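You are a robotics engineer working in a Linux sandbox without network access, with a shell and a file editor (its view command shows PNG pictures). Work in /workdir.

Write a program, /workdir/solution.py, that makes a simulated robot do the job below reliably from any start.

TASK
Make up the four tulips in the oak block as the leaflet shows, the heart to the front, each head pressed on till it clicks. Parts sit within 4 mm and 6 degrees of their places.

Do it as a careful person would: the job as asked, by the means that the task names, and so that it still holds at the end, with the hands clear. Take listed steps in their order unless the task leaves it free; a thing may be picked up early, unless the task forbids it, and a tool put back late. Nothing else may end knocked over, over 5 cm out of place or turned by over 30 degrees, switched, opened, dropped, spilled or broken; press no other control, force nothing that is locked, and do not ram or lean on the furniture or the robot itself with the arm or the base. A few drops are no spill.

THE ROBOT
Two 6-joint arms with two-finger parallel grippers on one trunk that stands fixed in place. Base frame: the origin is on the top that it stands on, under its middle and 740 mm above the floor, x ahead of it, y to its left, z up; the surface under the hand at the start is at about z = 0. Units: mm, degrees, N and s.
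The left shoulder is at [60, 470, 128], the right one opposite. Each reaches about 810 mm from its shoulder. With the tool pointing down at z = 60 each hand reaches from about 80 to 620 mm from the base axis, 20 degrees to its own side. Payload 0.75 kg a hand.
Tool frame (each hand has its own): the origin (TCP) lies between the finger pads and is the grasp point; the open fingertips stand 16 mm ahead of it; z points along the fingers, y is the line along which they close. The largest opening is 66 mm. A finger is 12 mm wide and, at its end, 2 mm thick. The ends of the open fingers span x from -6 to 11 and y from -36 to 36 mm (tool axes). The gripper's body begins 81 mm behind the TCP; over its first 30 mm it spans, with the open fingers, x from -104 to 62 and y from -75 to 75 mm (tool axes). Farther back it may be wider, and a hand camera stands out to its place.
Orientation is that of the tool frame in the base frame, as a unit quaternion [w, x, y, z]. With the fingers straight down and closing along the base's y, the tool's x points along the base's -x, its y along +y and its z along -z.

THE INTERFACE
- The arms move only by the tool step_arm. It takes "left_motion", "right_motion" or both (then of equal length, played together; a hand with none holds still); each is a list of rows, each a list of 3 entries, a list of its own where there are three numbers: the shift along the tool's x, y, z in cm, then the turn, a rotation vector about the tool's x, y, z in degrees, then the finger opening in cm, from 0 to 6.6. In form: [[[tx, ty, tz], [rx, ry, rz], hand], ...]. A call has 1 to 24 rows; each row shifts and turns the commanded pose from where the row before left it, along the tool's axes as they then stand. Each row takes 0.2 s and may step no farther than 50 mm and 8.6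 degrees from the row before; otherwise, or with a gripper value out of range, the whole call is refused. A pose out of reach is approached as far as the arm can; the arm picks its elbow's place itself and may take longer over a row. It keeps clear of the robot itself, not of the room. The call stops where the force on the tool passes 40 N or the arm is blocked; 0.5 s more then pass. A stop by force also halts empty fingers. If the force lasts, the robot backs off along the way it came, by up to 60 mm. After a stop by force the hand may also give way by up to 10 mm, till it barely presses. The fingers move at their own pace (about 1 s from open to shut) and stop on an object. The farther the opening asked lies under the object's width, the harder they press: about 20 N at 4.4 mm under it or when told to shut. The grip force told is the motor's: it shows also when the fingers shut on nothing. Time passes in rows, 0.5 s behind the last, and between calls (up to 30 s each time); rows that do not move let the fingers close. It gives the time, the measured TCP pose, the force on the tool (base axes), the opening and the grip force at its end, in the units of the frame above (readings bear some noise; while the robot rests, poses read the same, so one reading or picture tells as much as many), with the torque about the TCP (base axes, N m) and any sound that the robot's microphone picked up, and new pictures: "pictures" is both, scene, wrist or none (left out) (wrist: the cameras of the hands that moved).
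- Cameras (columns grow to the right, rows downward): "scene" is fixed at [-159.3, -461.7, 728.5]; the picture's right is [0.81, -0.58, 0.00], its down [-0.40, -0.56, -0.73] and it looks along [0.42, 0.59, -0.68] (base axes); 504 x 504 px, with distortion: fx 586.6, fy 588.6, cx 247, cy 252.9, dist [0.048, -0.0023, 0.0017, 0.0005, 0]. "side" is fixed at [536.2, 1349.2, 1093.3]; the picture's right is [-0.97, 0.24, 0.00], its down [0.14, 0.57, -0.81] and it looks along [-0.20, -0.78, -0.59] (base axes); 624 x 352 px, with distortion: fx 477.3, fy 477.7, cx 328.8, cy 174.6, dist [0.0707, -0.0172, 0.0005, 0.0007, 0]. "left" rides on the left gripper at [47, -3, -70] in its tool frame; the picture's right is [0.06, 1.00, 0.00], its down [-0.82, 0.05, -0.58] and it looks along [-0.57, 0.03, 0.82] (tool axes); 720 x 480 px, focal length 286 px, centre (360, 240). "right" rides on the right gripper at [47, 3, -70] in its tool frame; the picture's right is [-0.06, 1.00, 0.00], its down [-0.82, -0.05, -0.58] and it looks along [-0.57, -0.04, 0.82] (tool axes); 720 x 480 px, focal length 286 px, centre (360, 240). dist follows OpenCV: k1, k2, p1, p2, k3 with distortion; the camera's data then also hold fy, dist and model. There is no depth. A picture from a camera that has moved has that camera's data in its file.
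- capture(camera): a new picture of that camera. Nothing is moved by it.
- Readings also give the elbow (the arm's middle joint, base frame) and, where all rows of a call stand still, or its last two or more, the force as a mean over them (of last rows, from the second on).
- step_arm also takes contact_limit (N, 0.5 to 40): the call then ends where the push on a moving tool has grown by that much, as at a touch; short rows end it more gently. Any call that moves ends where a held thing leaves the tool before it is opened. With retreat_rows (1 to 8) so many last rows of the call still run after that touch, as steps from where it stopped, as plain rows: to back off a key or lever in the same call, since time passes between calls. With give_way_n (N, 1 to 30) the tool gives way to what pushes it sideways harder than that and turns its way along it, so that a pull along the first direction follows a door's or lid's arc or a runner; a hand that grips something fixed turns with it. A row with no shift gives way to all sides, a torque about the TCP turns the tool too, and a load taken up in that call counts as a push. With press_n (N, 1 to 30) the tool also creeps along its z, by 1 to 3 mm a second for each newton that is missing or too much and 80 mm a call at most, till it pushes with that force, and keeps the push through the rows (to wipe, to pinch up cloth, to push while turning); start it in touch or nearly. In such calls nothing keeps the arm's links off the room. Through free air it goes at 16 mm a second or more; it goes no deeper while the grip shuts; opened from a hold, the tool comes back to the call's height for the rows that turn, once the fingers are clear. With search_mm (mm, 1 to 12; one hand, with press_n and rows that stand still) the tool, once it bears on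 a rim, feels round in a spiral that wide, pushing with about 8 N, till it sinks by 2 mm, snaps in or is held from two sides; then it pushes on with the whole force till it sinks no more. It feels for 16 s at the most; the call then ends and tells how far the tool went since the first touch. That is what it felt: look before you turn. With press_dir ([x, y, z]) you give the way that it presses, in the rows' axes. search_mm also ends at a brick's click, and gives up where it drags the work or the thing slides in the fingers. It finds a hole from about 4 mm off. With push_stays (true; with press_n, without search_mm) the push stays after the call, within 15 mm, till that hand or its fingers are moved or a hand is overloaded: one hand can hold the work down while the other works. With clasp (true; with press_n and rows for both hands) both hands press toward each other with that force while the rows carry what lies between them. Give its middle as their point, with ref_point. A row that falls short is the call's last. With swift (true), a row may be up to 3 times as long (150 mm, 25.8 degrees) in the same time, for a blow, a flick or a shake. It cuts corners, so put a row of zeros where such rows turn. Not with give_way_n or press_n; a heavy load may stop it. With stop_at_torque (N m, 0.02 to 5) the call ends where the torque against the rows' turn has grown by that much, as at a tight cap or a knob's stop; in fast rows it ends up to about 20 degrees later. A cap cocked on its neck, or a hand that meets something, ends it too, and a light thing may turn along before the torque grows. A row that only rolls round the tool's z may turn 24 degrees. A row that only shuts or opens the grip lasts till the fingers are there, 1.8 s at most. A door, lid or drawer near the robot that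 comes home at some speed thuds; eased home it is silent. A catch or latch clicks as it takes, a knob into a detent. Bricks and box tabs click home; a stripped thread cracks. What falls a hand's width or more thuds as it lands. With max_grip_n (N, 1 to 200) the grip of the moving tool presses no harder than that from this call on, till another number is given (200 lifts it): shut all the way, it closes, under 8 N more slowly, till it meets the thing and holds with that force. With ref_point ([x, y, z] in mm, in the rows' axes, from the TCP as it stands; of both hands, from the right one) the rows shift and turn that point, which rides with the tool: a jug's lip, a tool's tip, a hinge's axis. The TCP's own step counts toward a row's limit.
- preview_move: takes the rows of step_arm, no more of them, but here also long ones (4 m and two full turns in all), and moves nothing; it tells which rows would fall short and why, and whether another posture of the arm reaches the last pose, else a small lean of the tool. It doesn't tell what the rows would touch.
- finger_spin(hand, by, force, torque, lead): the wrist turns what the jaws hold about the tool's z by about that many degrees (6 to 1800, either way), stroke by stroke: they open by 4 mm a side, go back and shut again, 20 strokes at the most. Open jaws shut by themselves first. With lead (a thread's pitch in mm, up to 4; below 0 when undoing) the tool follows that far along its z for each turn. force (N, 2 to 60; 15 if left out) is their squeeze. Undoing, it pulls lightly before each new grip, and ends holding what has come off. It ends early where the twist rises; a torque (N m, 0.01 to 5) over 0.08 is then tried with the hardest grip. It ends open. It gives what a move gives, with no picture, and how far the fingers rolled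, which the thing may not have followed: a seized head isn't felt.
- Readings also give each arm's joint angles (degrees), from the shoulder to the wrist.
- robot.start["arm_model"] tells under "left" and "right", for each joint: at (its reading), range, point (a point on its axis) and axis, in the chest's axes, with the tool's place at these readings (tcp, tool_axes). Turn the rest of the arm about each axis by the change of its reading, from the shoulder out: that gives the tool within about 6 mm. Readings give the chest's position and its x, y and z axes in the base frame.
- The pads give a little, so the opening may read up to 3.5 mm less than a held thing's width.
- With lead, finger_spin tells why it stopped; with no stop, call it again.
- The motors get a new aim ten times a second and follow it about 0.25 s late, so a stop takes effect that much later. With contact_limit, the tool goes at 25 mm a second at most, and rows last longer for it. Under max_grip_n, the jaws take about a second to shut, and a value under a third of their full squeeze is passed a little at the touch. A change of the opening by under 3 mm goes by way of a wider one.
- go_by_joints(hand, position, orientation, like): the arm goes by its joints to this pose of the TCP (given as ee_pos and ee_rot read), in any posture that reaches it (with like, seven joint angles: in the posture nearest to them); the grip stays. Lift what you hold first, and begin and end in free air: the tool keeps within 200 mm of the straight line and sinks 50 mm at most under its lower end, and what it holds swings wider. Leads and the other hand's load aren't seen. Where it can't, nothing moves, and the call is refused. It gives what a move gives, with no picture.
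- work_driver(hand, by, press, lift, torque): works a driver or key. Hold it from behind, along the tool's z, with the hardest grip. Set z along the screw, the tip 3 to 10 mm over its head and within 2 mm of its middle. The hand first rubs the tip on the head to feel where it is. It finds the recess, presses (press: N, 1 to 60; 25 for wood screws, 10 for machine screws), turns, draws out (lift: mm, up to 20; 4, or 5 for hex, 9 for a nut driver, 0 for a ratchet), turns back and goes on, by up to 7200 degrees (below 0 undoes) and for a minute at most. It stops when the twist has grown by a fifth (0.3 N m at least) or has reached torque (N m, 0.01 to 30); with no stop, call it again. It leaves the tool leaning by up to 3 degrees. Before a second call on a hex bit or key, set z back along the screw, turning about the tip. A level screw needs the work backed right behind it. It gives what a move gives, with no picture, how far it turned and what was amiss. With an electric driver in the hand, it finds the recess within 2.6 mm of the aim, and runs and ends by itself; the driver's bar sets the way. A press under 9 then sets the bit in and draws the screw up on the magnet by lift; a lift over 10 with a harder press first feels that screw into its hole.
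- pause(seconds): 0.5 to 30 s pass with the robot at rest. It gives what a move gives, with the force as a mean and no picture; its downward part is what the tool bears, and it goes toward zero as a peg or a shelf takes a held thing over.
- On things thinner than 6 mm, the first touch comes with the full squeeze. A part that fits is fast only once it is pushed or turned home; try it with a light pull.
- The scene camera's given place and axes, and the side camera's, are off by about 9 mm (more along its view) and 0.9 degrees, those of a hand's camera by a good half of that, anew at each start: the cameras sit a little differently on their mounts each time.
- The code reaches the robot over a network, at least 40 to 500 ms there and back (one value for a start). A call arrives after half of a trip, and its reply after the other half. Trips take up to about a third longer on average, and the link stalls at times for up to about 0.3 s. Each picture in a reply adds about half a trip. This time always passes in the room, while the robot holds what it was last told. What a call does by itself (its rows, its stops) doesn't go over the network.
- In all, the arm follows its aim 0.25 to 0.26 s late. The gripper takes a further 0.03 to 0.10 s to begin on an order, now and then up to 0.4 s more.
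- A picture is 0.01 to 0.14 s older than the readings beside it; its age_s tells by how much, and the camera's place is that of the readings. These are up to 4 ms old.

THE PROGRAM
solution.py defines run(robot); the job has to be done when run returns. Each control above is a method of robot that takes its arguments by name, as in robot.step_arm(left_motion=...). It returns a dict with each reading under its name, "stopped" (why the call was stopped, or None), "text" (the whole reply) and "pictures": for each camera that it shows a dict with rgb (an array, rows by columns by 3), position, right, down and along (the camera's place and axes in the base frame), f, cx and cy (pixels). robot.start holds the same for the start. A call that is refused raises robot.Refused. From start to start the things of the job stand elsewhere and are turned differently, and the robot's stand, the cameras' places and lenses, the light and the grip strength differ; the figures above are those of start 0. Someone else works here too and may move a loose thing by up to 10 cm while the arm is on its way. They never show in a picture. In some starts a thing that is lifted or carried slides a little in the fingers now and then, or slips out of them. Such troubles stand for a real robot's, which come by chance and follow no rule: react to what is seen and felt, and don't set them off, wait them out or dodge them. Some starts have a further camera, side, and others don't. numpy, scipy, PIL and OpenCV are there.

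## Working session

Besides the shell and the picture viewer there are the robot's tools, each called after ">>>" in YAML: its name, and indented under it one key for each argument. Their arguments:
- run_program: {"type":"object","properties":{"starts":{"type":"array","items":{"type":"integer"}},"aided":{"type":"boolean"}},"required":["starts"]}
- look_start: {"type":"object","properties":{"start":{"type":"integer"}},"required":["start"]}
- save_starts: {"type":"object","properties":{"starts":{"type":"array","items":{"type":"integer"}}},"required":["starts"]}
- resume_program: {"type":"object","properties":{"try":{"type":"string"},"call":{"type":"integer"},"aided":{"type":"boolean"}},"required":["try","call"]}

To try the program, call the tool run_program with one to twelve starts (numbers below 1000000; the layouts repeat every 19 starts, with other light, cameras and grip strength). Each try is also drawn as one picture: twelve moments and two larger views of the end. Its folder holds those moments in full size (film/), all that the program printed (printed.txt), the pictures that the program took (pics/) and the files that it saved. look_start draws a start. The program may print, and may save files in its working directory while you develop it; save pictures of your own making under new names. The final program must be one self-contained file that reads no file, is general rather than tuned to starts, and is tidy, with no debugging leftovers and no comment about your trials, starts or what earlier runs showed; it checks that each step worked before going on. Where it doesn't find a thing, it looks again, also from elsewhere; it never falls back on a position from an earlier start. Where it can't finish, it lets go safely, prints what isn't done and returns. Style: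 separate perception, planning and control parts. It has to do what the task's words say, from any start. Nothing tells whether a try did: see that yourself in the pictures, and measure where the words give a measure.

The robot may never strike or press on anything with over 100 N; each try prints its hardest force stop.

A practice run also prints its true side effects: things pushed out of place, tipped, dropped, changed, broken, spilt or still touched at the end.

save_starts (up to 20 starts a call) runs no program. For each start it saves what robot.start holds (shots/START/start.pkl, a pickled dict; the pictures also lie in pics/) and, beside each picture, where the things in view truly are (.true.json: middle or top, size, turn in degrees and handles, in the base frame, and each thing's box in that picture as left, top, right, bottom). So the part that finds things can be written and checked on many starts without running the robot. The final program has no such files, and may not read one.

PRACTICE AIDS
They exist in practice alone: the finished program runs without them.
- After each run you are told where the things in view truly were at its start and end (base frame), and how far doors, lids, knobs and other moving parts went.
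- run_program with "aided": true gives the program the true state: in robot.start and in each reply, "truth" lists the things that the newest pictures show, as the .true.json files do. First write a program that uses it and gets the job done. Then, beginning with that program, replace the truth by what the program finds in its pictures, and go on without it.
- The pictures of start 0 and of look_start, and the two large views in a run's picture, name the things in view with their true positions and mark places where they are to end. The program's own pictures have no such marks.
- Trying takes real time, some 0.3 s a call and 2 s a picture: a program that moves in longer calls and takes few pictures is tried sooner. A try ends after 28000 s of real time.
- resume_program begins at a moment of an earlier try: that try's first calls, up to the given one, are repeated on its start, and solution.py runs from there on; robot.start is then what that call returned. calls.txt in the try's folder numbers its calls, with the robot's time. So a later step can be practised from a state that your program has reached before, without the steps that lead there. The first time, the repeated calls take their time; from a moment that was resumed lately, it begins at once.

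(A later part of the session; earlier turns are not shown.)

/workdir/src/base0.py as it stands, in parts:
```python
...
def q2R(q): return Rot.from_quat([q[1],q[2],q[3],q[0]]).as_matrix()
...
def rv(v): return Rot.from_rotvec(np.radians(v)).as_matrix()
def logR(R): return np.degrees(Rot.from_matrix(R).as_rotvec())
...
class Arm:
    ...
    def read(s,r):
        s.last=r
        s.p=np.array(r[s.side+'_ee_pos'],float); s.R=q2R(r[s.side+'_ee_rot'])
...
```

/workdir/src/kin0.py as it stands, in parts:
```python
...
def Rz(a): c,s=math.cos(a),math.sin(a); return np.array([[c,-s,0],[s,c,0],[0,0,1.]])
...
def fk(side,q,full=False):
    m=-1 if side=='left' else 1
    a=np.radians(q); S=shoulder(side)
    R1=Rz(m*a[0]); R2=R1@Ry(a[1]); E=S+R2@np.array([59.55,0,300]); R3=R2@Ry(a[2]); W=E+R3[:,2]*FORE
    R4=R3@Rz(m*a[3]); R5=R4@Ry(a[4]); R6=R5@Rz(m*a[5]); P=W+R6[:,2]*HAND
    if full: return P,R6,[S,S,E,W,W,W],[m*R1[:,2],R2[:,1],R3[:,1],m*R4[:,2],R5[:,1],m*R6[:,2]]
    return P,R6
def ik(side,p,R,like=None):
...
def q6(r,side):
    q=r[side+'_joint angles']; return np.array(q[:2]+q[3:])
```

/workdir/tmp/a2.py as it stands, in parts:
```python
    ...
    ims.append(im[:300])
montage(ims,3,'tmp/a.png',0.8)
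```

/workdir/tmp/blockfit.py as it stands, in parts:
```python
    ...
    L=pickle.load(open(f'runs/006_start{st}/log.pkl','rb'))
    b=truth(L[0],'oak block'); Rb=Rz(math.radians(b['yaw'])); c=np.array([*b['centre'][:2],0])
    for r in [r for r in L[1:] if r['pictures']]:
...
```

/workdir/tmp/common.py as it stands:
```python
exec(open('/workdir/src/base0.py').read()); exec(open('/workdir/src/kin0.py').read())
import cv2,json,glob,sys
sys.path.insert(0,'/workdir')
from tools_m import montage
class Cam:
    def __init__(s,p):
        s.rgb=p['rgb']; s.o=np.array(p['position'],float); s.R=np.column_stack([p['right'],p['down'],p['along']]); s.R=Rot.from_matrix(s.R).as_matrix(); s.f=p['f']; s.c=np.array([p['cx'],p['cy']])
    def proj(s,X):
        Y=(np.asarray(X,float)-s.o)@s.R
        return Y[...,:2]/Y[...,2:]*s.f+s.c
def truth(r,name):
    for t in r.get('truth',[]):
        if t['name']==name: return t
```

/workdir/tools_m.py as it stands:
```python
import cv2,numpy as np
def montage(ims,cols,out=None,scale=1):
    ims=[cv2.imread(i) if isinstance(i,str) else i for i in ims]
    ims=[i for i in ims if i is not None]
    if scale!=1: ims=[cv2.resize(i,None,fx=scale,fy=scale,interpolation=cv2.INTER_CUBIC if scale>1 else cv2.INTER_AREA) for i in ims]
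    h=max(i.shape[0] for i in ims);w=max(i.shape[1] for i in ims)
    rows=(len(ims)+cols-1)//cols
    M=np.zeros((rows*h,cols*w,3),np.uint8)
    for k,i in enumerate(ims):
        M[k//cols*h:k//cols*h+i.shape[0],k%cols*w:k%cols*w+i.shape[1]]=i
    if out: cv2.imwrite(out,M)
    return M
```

```bash
cd /workdir; cat > tmp/a3.py <<'E'
exec(open('tmp/common.py').read())
from scipy.optimize import least_squares
D=pickle.load(open('tmp/cal.pkl','rb'))
def grav(side,q):
    P,R,pts,ax=fk(side,q,True)
    S,E,W=pts[0],pts[2],pts[3]
    ms=[(0.79,(S+E)/2+(E-S)*.2,1),(0.32,E+(W-E)*.35,2),(0.41,E+(W-E)*.8,3),(0.11,W+R[:,2]*40,4),(0.75,W+R[:,2]*70-R[:,0]*15,5)]
    t=np.zeros(6)
    for j in range(6):
        for m,c,l in ms:
            if l>=j: t[j]+=ax[j]@np.cross((c-pts[j])/1000,[0,0,-9.81*m])
    return t
def corr(side,q,dq):
    P,R,pts,ax=fk(side,q,True); w=np.zeros(3); d=np.zeros(3)
    P2,R2=fk(side,q+dq)
    return R2@R.T,P,P2
for key,V in D.items():
  side=key[1]
  V=[v for v in V if np.linalg.norm(np.array(v[0][side+'_ee_pos'])-v[0]['cp'])<20]
  G=[grav(side,q6(v[0],side)) for v in V]
  def model(x,k):
    r,cam,F=V[k]; q=q6(r,side); dq=x[:6].copy()+x[15:21]*G[k]
    e=ik(side,r['cp'],r['cR'],q)-q
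    dq+=x[21:27]*np.tanh(G[k]/0.05)*[0,0,0,1,1,1]+x[27:33]*np.tanh(e/0.15)
    dR,P,P2=corr(side,q,dq); R=q2R(r[side+'_ee_rot'])
    o=P2+dR@(cam['o']+R@x[9:12]-P); Rc=dR@R@rv(x[6:9])@R.T@cam['R']
    B=Rz(math.radians(x[12])); c0=np.array([300,30,0])
    o=B@(o-c0)+c0+[x[13],x[14],0]; Rc=B@Rc
    return np.r_[logR(Rc@cam['R'].T),o-cam['o']]
  for name,use in(('offs',[0,0,0]),('+flex',[1,0,0]),('+flex+sg',[1,1,0]),('+flex+bl',[1,0,1]),('all',[1,1,1])):
    sig=np.r_[[2]*6,[.4]*3,[4]*3,.4,.4,.4,np.array([1,.3,.3,1,1,1])*use[0]+1e-6,[.5*use[1]+1e-6]*6,[.3*use[2]+1e-6]*6]
    Ws=[np.linalg.inv(np.linalg.cholesky(v[2]['cov']*.5+np.diag([.1**2]*3+[.5**2]*3))) for v in V]
    def res(z):
        x=z*sig
        return np.r_[np.concatenate([Ws[k]@(model(x,k)-V[k][2]['x']) for k in range(len(V))]),z]
    s=least_squares(res,np.zeros(33),loss='soft_l1',max_nfev=12); x=s.x*sig
    E=np.array([model(x,k)-V[k][2]['x'] for k in range(len(V))])
    print(key,name,len(V),'cost',round(s.cost,1),'med',np.median(np.abs(E),0))
    if name in('+flex','all'): print('    off',x[:6],'cam',x[6:12],'flex',x[15:21],'sg',x[24:27],'bl',x[27:33])
E
python3 tmp/a3.py
```

```text
(2, 'right') offs 14 cost 31.1 med [0.12 0.2  0.1  0.49 0.57 0.31]
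(2, 'right') +flex 14 cost 27.4 med [0.09 0.15 0.12 0.65 0.7  0.45]
    off [ 0.48  0.69 -0.24 -1.83  1.15 -0.89] cam [ 0.45  0.41 -0.04  1.13  3.6  -4.63] flex [ 0.   -0.04 -0.06  0.01 -0.03 -0.29] sg [-0. -0. -0.] bl [-0. -0. -0. -0.  0. -0.]
(2, 'right') +flex+sg 14 cost 26.9 med [0.08 0.15 0.14 0.63 0.68 0.44]
(2, 'right') +flex+bl 14 cost 22.5 med [0.11 0.17 0.09 0.5  0.55 0.52]
(2, 'right') all 14 cost 22.2 med [0.1  0.15 0.09 0.5  0.55 0.51]
    off [ 0.51  0.62 -0.05 -1.82  1.09 -0.81] cam [ 0.52  0.44 -0.04  1.15  3.57 -4.51] flex [ 0.   -0.04 -0.1   0.01  0.03 -0.03] sg [-0.03 -0.02 -0.14] bl [-0.05 -0.04 -0.07 -0.14 -0.06 -0.1 ]
(2, 'left') offs 12 cost 74.9 med [0.2  0.33 0.13 1.07 0.66 1.42]
(2, 'left') +flex 12 cost 70.9 med [0.17 0.31 0.14 0.97 0.61 1.24]
    off [ 0.79  0.7  -0.51 -2.65  1.13  1.37] cam [ 0.07  0.12 -0.06 -2.93  1.91  6.03] flex [-0.   -0.07  0.11  0.2   0.08  0.14] sg [ 0. -0.  0.] bl [-0. -0.  0. -0. -0. -0.]
(2, 'left') +flex+sg 12 cost 70.5 med [0.16 0.32 0.11 0.99 0.61 1.26]
(2, 'left') +flex+bl 12 cost 67.2 med [0.11 0.33 0.13 0.84 0.47 1.2 ]
(2, 'left') all 12 cost 66.1 med [0.1  0.34 0.13 0.9  0.43 1.19]
    off [ 0.78  0.69 -0.42 -2.67  1.15  1.47] cam [-0.05  0.19 -0.06 -3.17  1.78  5.89] flex [-0.   -0.07  0.1   0.3  -0.25  0.05] sg [-0.09  0.05  0.24] bl [-0.07  0.02  0.02 -0.   -0.12 -0.16]
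(6, 'right') offs 15 cost 90.3 med [0.15 0.12 0.1  0.91 0.68 0.99]
(6, 'right') +flex 15 cost 86.8 med [0.16 0.08 0.04 0.72 0.68 0.94]
    off [ 1.17 -0.19  0.18 -0.97 -2.07 -2.07] cam [-0.64 -0.24 -0.04  3.63 -3.5  -0.46] flex [-0.    0.01 -0.08  0.52  0.39  0.1 ] sg [-0. -0.  0.] bl [ 0. -0. -0. -0.  0.  0.]
(6, 'right') +flex+sg 15 cost 86.7 med [0.15 0.09 0.05 0.72 0.7  0.95]
(6, 'right') +flex+bl 15 cost 83.6 med [0.17 0.09 0.05 0.76 0.55 0.63]
(6, 'right') all 15 cost 82.7 med [0.17 0.1  0.06 0.68 0.56 0.74]
    off [ 1.16 -0.37  0.46 -0.95 -2.09 -2.04] cam [-0.62 -0.3  -0.04  3.35 -3.35 -0.49] flex [ 0.    0.04 -0.13  0.45  0.05  0.01] sg [0.08 0.11 0.04] bl [ 0.02 -0.11 -0.11 -0.06  0.02 -0.  ]
(6, 'left') offs 21 cost 87.2 med [0.19 0.13 0.09 0.79 0.73 0.58]
(6, 'left') +flex 21 cost 85.9 med [0.33 0.22 0.09 1.14 1.04 0.73]
    off [-0.3   0.64  0.47 -0.85  1.53  3.74] cam [ 0.1  -0.26 -0.16 -3.78  4.98  8.05] flex [-0.   -0.06 -0.24 -0.32  0.02 -0.19] sg [ 0.  0. -0.] bl [-0.  0. -0. -0. -0. -0.]
(6, 'left') +flex+sg 21 cost 84.8 med [0.32 0.21 0.09 1.13 1.06 0.69]
(6, 'left') +flex+bl 21 cost 84.0 med [0.3  0.24 0.09 1.16 1.1  0.53]
(6, 'left') all 21 cost 83.1 med [0.31 0.23 0.09 1.16 1.16 0.52]
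    off [-0.29  0.67  0.45 -0.85  1.5   3.73] cam [ 0.09 -0.23 -0.16 -3.9   4.96  7.98] flex [-0.   -0.07 -0.22 -0.27 -0.03 -0.05] sg [-0.02 -0.01 -0.21] bl [-0.01  0.01 -0.02 -0.06 -0.01 -0.06]
(12, 'right') offs 20 cost 43.8 med [0.08 0.17 0.09 0.68 0.42 0.78]
(12, 'right') +flex 20 cost 42.3 med [0.09 0.17 0.08 0.61 0.35 0.8 ]
    off [-1.19 -0.33  0.14  2.76  0.75 -0.06] cam [-0.12  0.06  0.01  3.92 -0.24  2.42] flex [-0.   -0.01 -0.04  0.28  0.07 -0.19] sg [ 0.  0. -0.] bl [-0. -0.  0.  0.  0. -0.]
(12, 'right') +flex+sg 20 cost 42.1 med [0.09 0.18 0.08 0.61 0.33 0.8 ]
(12, 'right') +flex+bl 20 cost 40.0 med [0.09 0.15 0.07 0.59 0.47 0.81]
(12, 'right') all 20 cost 39.7 med [0.09 0.17 0.07 0.57 0.44 0.82]
    off [-1.2  -0.35  0.04  2.79  0.74 -0.06] cam [-0.13  0.07  0.01  3.94 -0.23  2.46] flex [ 0.   -0.01 -0.01  0.34 -0.05 -0.03] sg [-0.03  0.03 -0.1 ] bl [-0.04 -0.03 -0.02 -0.04 -0.   -0.07]
(12, 'left') offs 19 cost 44.7 med [0.19 0.18 0.08 0.62 0.8  0.7 ]
(12, 'left') +flex 19 cost 34.6 med [0.13 0.2  0.07 0.65 0.68 0.74]
    off [ 0.04  0.17  0.07 -1.29  1.45  2.29] cam [-0.24  0.12 -0.05 -1.11 -0.43  3.35] flex [ 0.   -0.02 -0.13  0.37  0.31 -0.39] sg [-0. -0. -0.] bl [-0. -0.  0. -0.  0. -0.]
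(12, 'left') +flex+sg 19 cost 33.6 med [0.11 0.15 0.08 0.56 0.7  0.72]
(12, 'left') +flex+bl 19 cost 32.4 med [0.12 0.14 0.06 0.67 0.57 0.77]
(12, 'left') all 19 cost 31.5 med [0.12 0.15 0.07 0.61 0.6  0.78]
    off [ 0.01  0.1   0.13 -1.26  1.48  2.27] cam [-0.24  0.15 -0.05 -1.   -0.52  3.35] flex [-0.   -0.01 -0.15  0.54  0.37 -0.02] sg [-0.07 -0.04 -0.11] bl [-0.04 -0.03  0.01 -0.05  0.04 -0.03]
(13, 'right') offs 23 cost 97.1 med [0.11 0.1  0.06 0.74 0.68 0.6 ]
(13, 'right') +flex 23 cost 96.2 med [0.11 0.11 0.07 0.7  0.65 0.45]
    off [-0.31 -0.27  0.75  1.35 -0.32 -1.12] cam [ 0.05 -0.56 -0.04 -0.3   2.62 -6.7 ] flex [ 0.    0.01 -0.12 -0.21  0.01  0.08] sg [0. 0. 0.] bl [ 0.  0. -0.  0. -0. -0.]
(13, 'right') +flex+sg 23 cost 95.9 med [0.13 0.13 0.05 0.72 0.73 0.45]
(13, 'right') +flex+bl 23 cost 93.1 med [0.15 0.09 0.07 0.71 0.81 0.41]
(13, 'right') all 23 cost 92.6 med [0.13 0.11 0.06 0.78 0.79 0.48]
    off [-0.29 -0.21  0.81  1.35 -0.35 -1.05] cam [ 0.06 -0.59 -0.04 -0.43  2.73 -6.99] flex [-0.    0.   -0.13 -0.22 -0.5  -0.  ] sg [0.02 0.1  0.08] bl [-0.01 -0.02 -0.07 -0.04 -0.03 -0.05]
(13, 'left') offs 4 cost 9.8 med [0.18 0.18 0.12 0.98 0.77 0.33]
(13, 'left') +flex 4 cost 12.9 med [0.24 0.11 0.13 0.25 1.23 0.27]
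    off [ 1.02  0.81 -0.42 -2.77 -0.03 -0.53] cam [-0.04  0.08  0.02 -1.99  0.33  3.55] flex [ 0.   -0.04 -0.03  0.02  0.11  0.  ] sg [0. 0. 0.] bl [-0. -0.  0.  0.  0. -0.]
(13, 'left') +flex+sg 4 cost 7.8 med [0.18 0.18 0.09 0.71 0.64 0.43]
(13, 'left') +flex+bl 4 cost 16.8 med [0.23 0.08 0.25 0.87 1.68 0.57]
(13, 'left') all 4 cost 9.3 med [0.2  0.12 0.18 0.58 0.44 0.42]
    off [ 0.97  0.41 -0.46 -2.91 -0.14 -0.24] cam [ 0.    0.14  0.01 -2.14  0.05  4.81] flex [ 0.   -0.03  0.03  0.22  0.24 -0.  ] sg [ 0.11  0.08 -0.01] bl [-0.13 -0.09 -0.12  0.12  0.08 -0.19]
```

```bash
cd /workdir; cat > tmp/lay.py <<'E'
exec(open('tmp/common.py').read())
LAY={}
for i in range(19):
    T={};seen=set()
    for f in glob.glob(f'shots/{i}/pics/*.true.json'):
        for t in json.load(open(f))['things']:
            k=(t['name'],tuple(t.get('centre',[])))
            if k in seen: continue
            seen.add(k); T.setdefault(t['name'],[]).append(t)
    if 'peg board' not in T: T['peg board']=[dict(name='peg board',centre=[277,-237,13],size=[124,250,26],yaw=-99)]
    if 'stem rest' not in T:
        c=np.mean([T[n][0]['centre'] for n in T if n.endswith(' stem')],0)
        T['stem rest']=[dict(name='stem rest',centre=list(c),size=[150,90,23],yaw=T['long stem'][0]['yaw'])]
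    if 'leaflet' not in T: T['leaflet']=[dict(name='leaflet',centre=[580,130,133],size=[420,193,265],yaw=-90)]
    LAY[i]=T
pickle.dump(LAY,open('tmp/lay.pkl','wb'))
ims=[]
for i,T in LAY.items():
    im=np.full((300,440,3),255,np.uint8); S=.42
    px=lambda p:np.column_stack([220-np.asarray(p)[:,1]*S,290-np.asarray(p)[:,0]*S]).astype(np.int32)
    for n,ts in T.items():
        for t in ts:
            a,b=t['size'][:2]
            if n.endswith(' stem'): b=t['size'][2]
            P=(np.array([[a,b,0],[-a,b,0],[-a,-b,0],[a,-b,0]])/2)@Rz(math.radians(t['yaw'])).T+t['centre']
            col=(0,150,0) if 'leaf' in n and n!='leaflet' else (0,0,0)
            if n=='tulip leaf' and t['tilt']>20: col=(0,0,255)
            cv2.polylines(im,[px(P)],True,col,1)
            if n=='oak block': cv2.circle(im,tuple(px([Rz(math.radians(t['yaw']))@[0,-25,0]+t['centre']])[0].tolist()),3,(0,0,255),-1)
    for p,r in(((0,0),55),((60,470),100),((60,-470),100)): cv2.circle(im,tuple(px([p])[0].tolist()),int(r*S),(200,0,0))
    cv2.putText(im,str(i),(5,20),0,.7,(0,0,0),2); ims.append(im)
montage(ims,4,'tmp/a.png')
E
python3 tmp/lay.py
```

```text
(no output)
```

View /workdir/tmp/a.png

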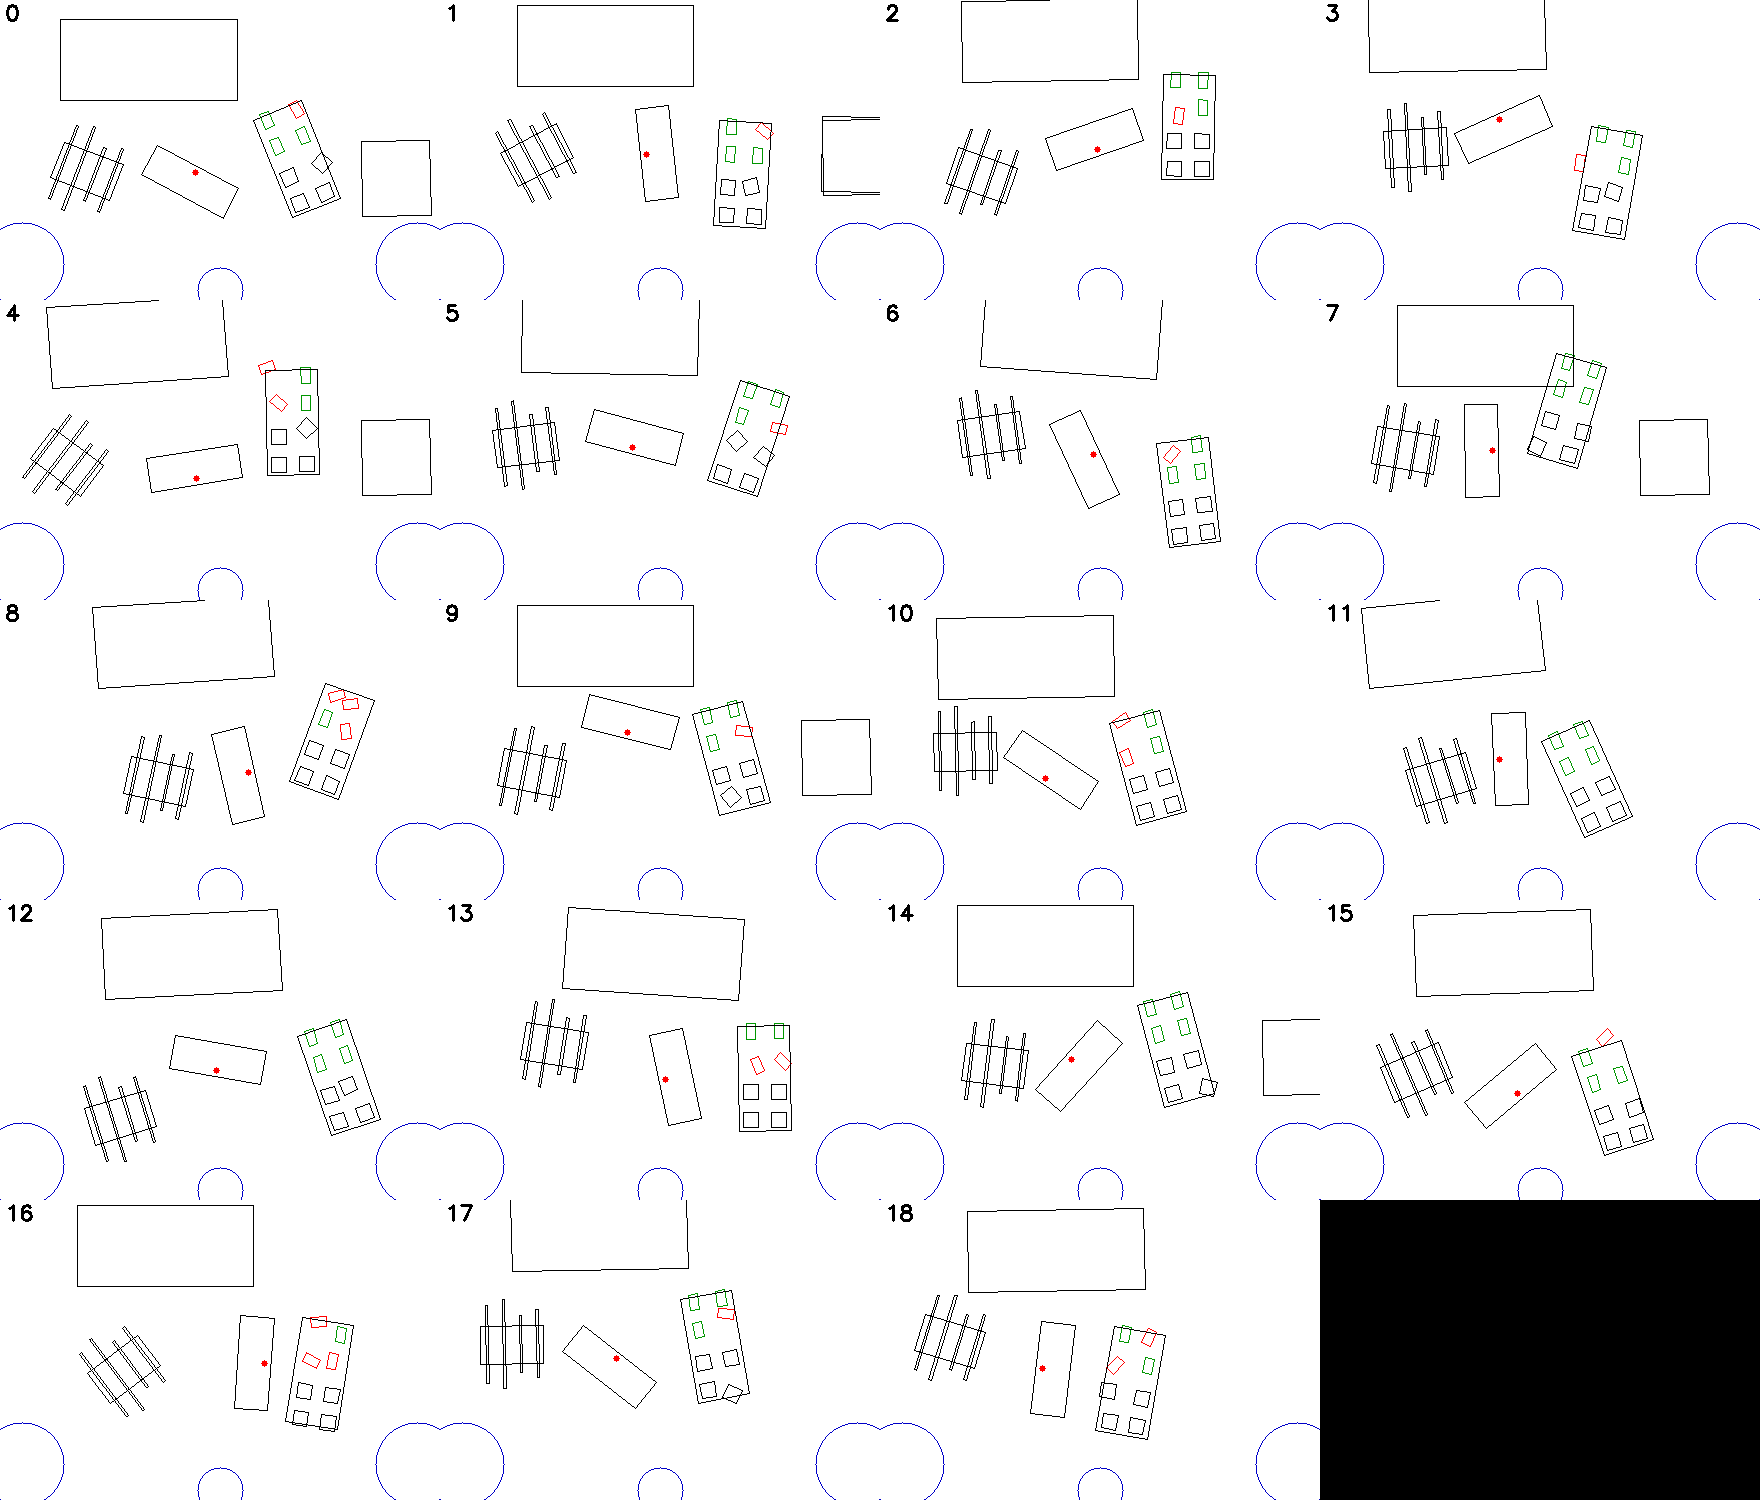

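```bash
cd /workdir; python3 -c "
from tools_m import *
ims=[]
for n in ('016','036','034','032'):
    im=cv2.imread(f'runs/004_start0/pics/{n}_right.png')
    im=(255*(im/255.)**0.6).astype(np.uint8)
    im=cv2.resize(im[160:480,180:540],None,fx=2.5,fy=2.5,interpolation=cv2.INTER_CUBIC)
    ims.append(im)
montage(ims,2,'tmp/a.png')
ims=[]
for n in ('028','031','033'):
    im=cv2.imread(f'runs/004_start0/pics/{n}_left.png')[::-1,::-1]
    im=(255*(im/255.)**0.5).astype(np.uint8)
    im=cv2.resize(im[0:320,240:500],None,fx=2.5,fy=2.5,interpolation=cv2.INTER_CUBIC)
    ims.append(im)
montage(ims,3,'tmp/b.png')
"
```

```text
(no output)
```

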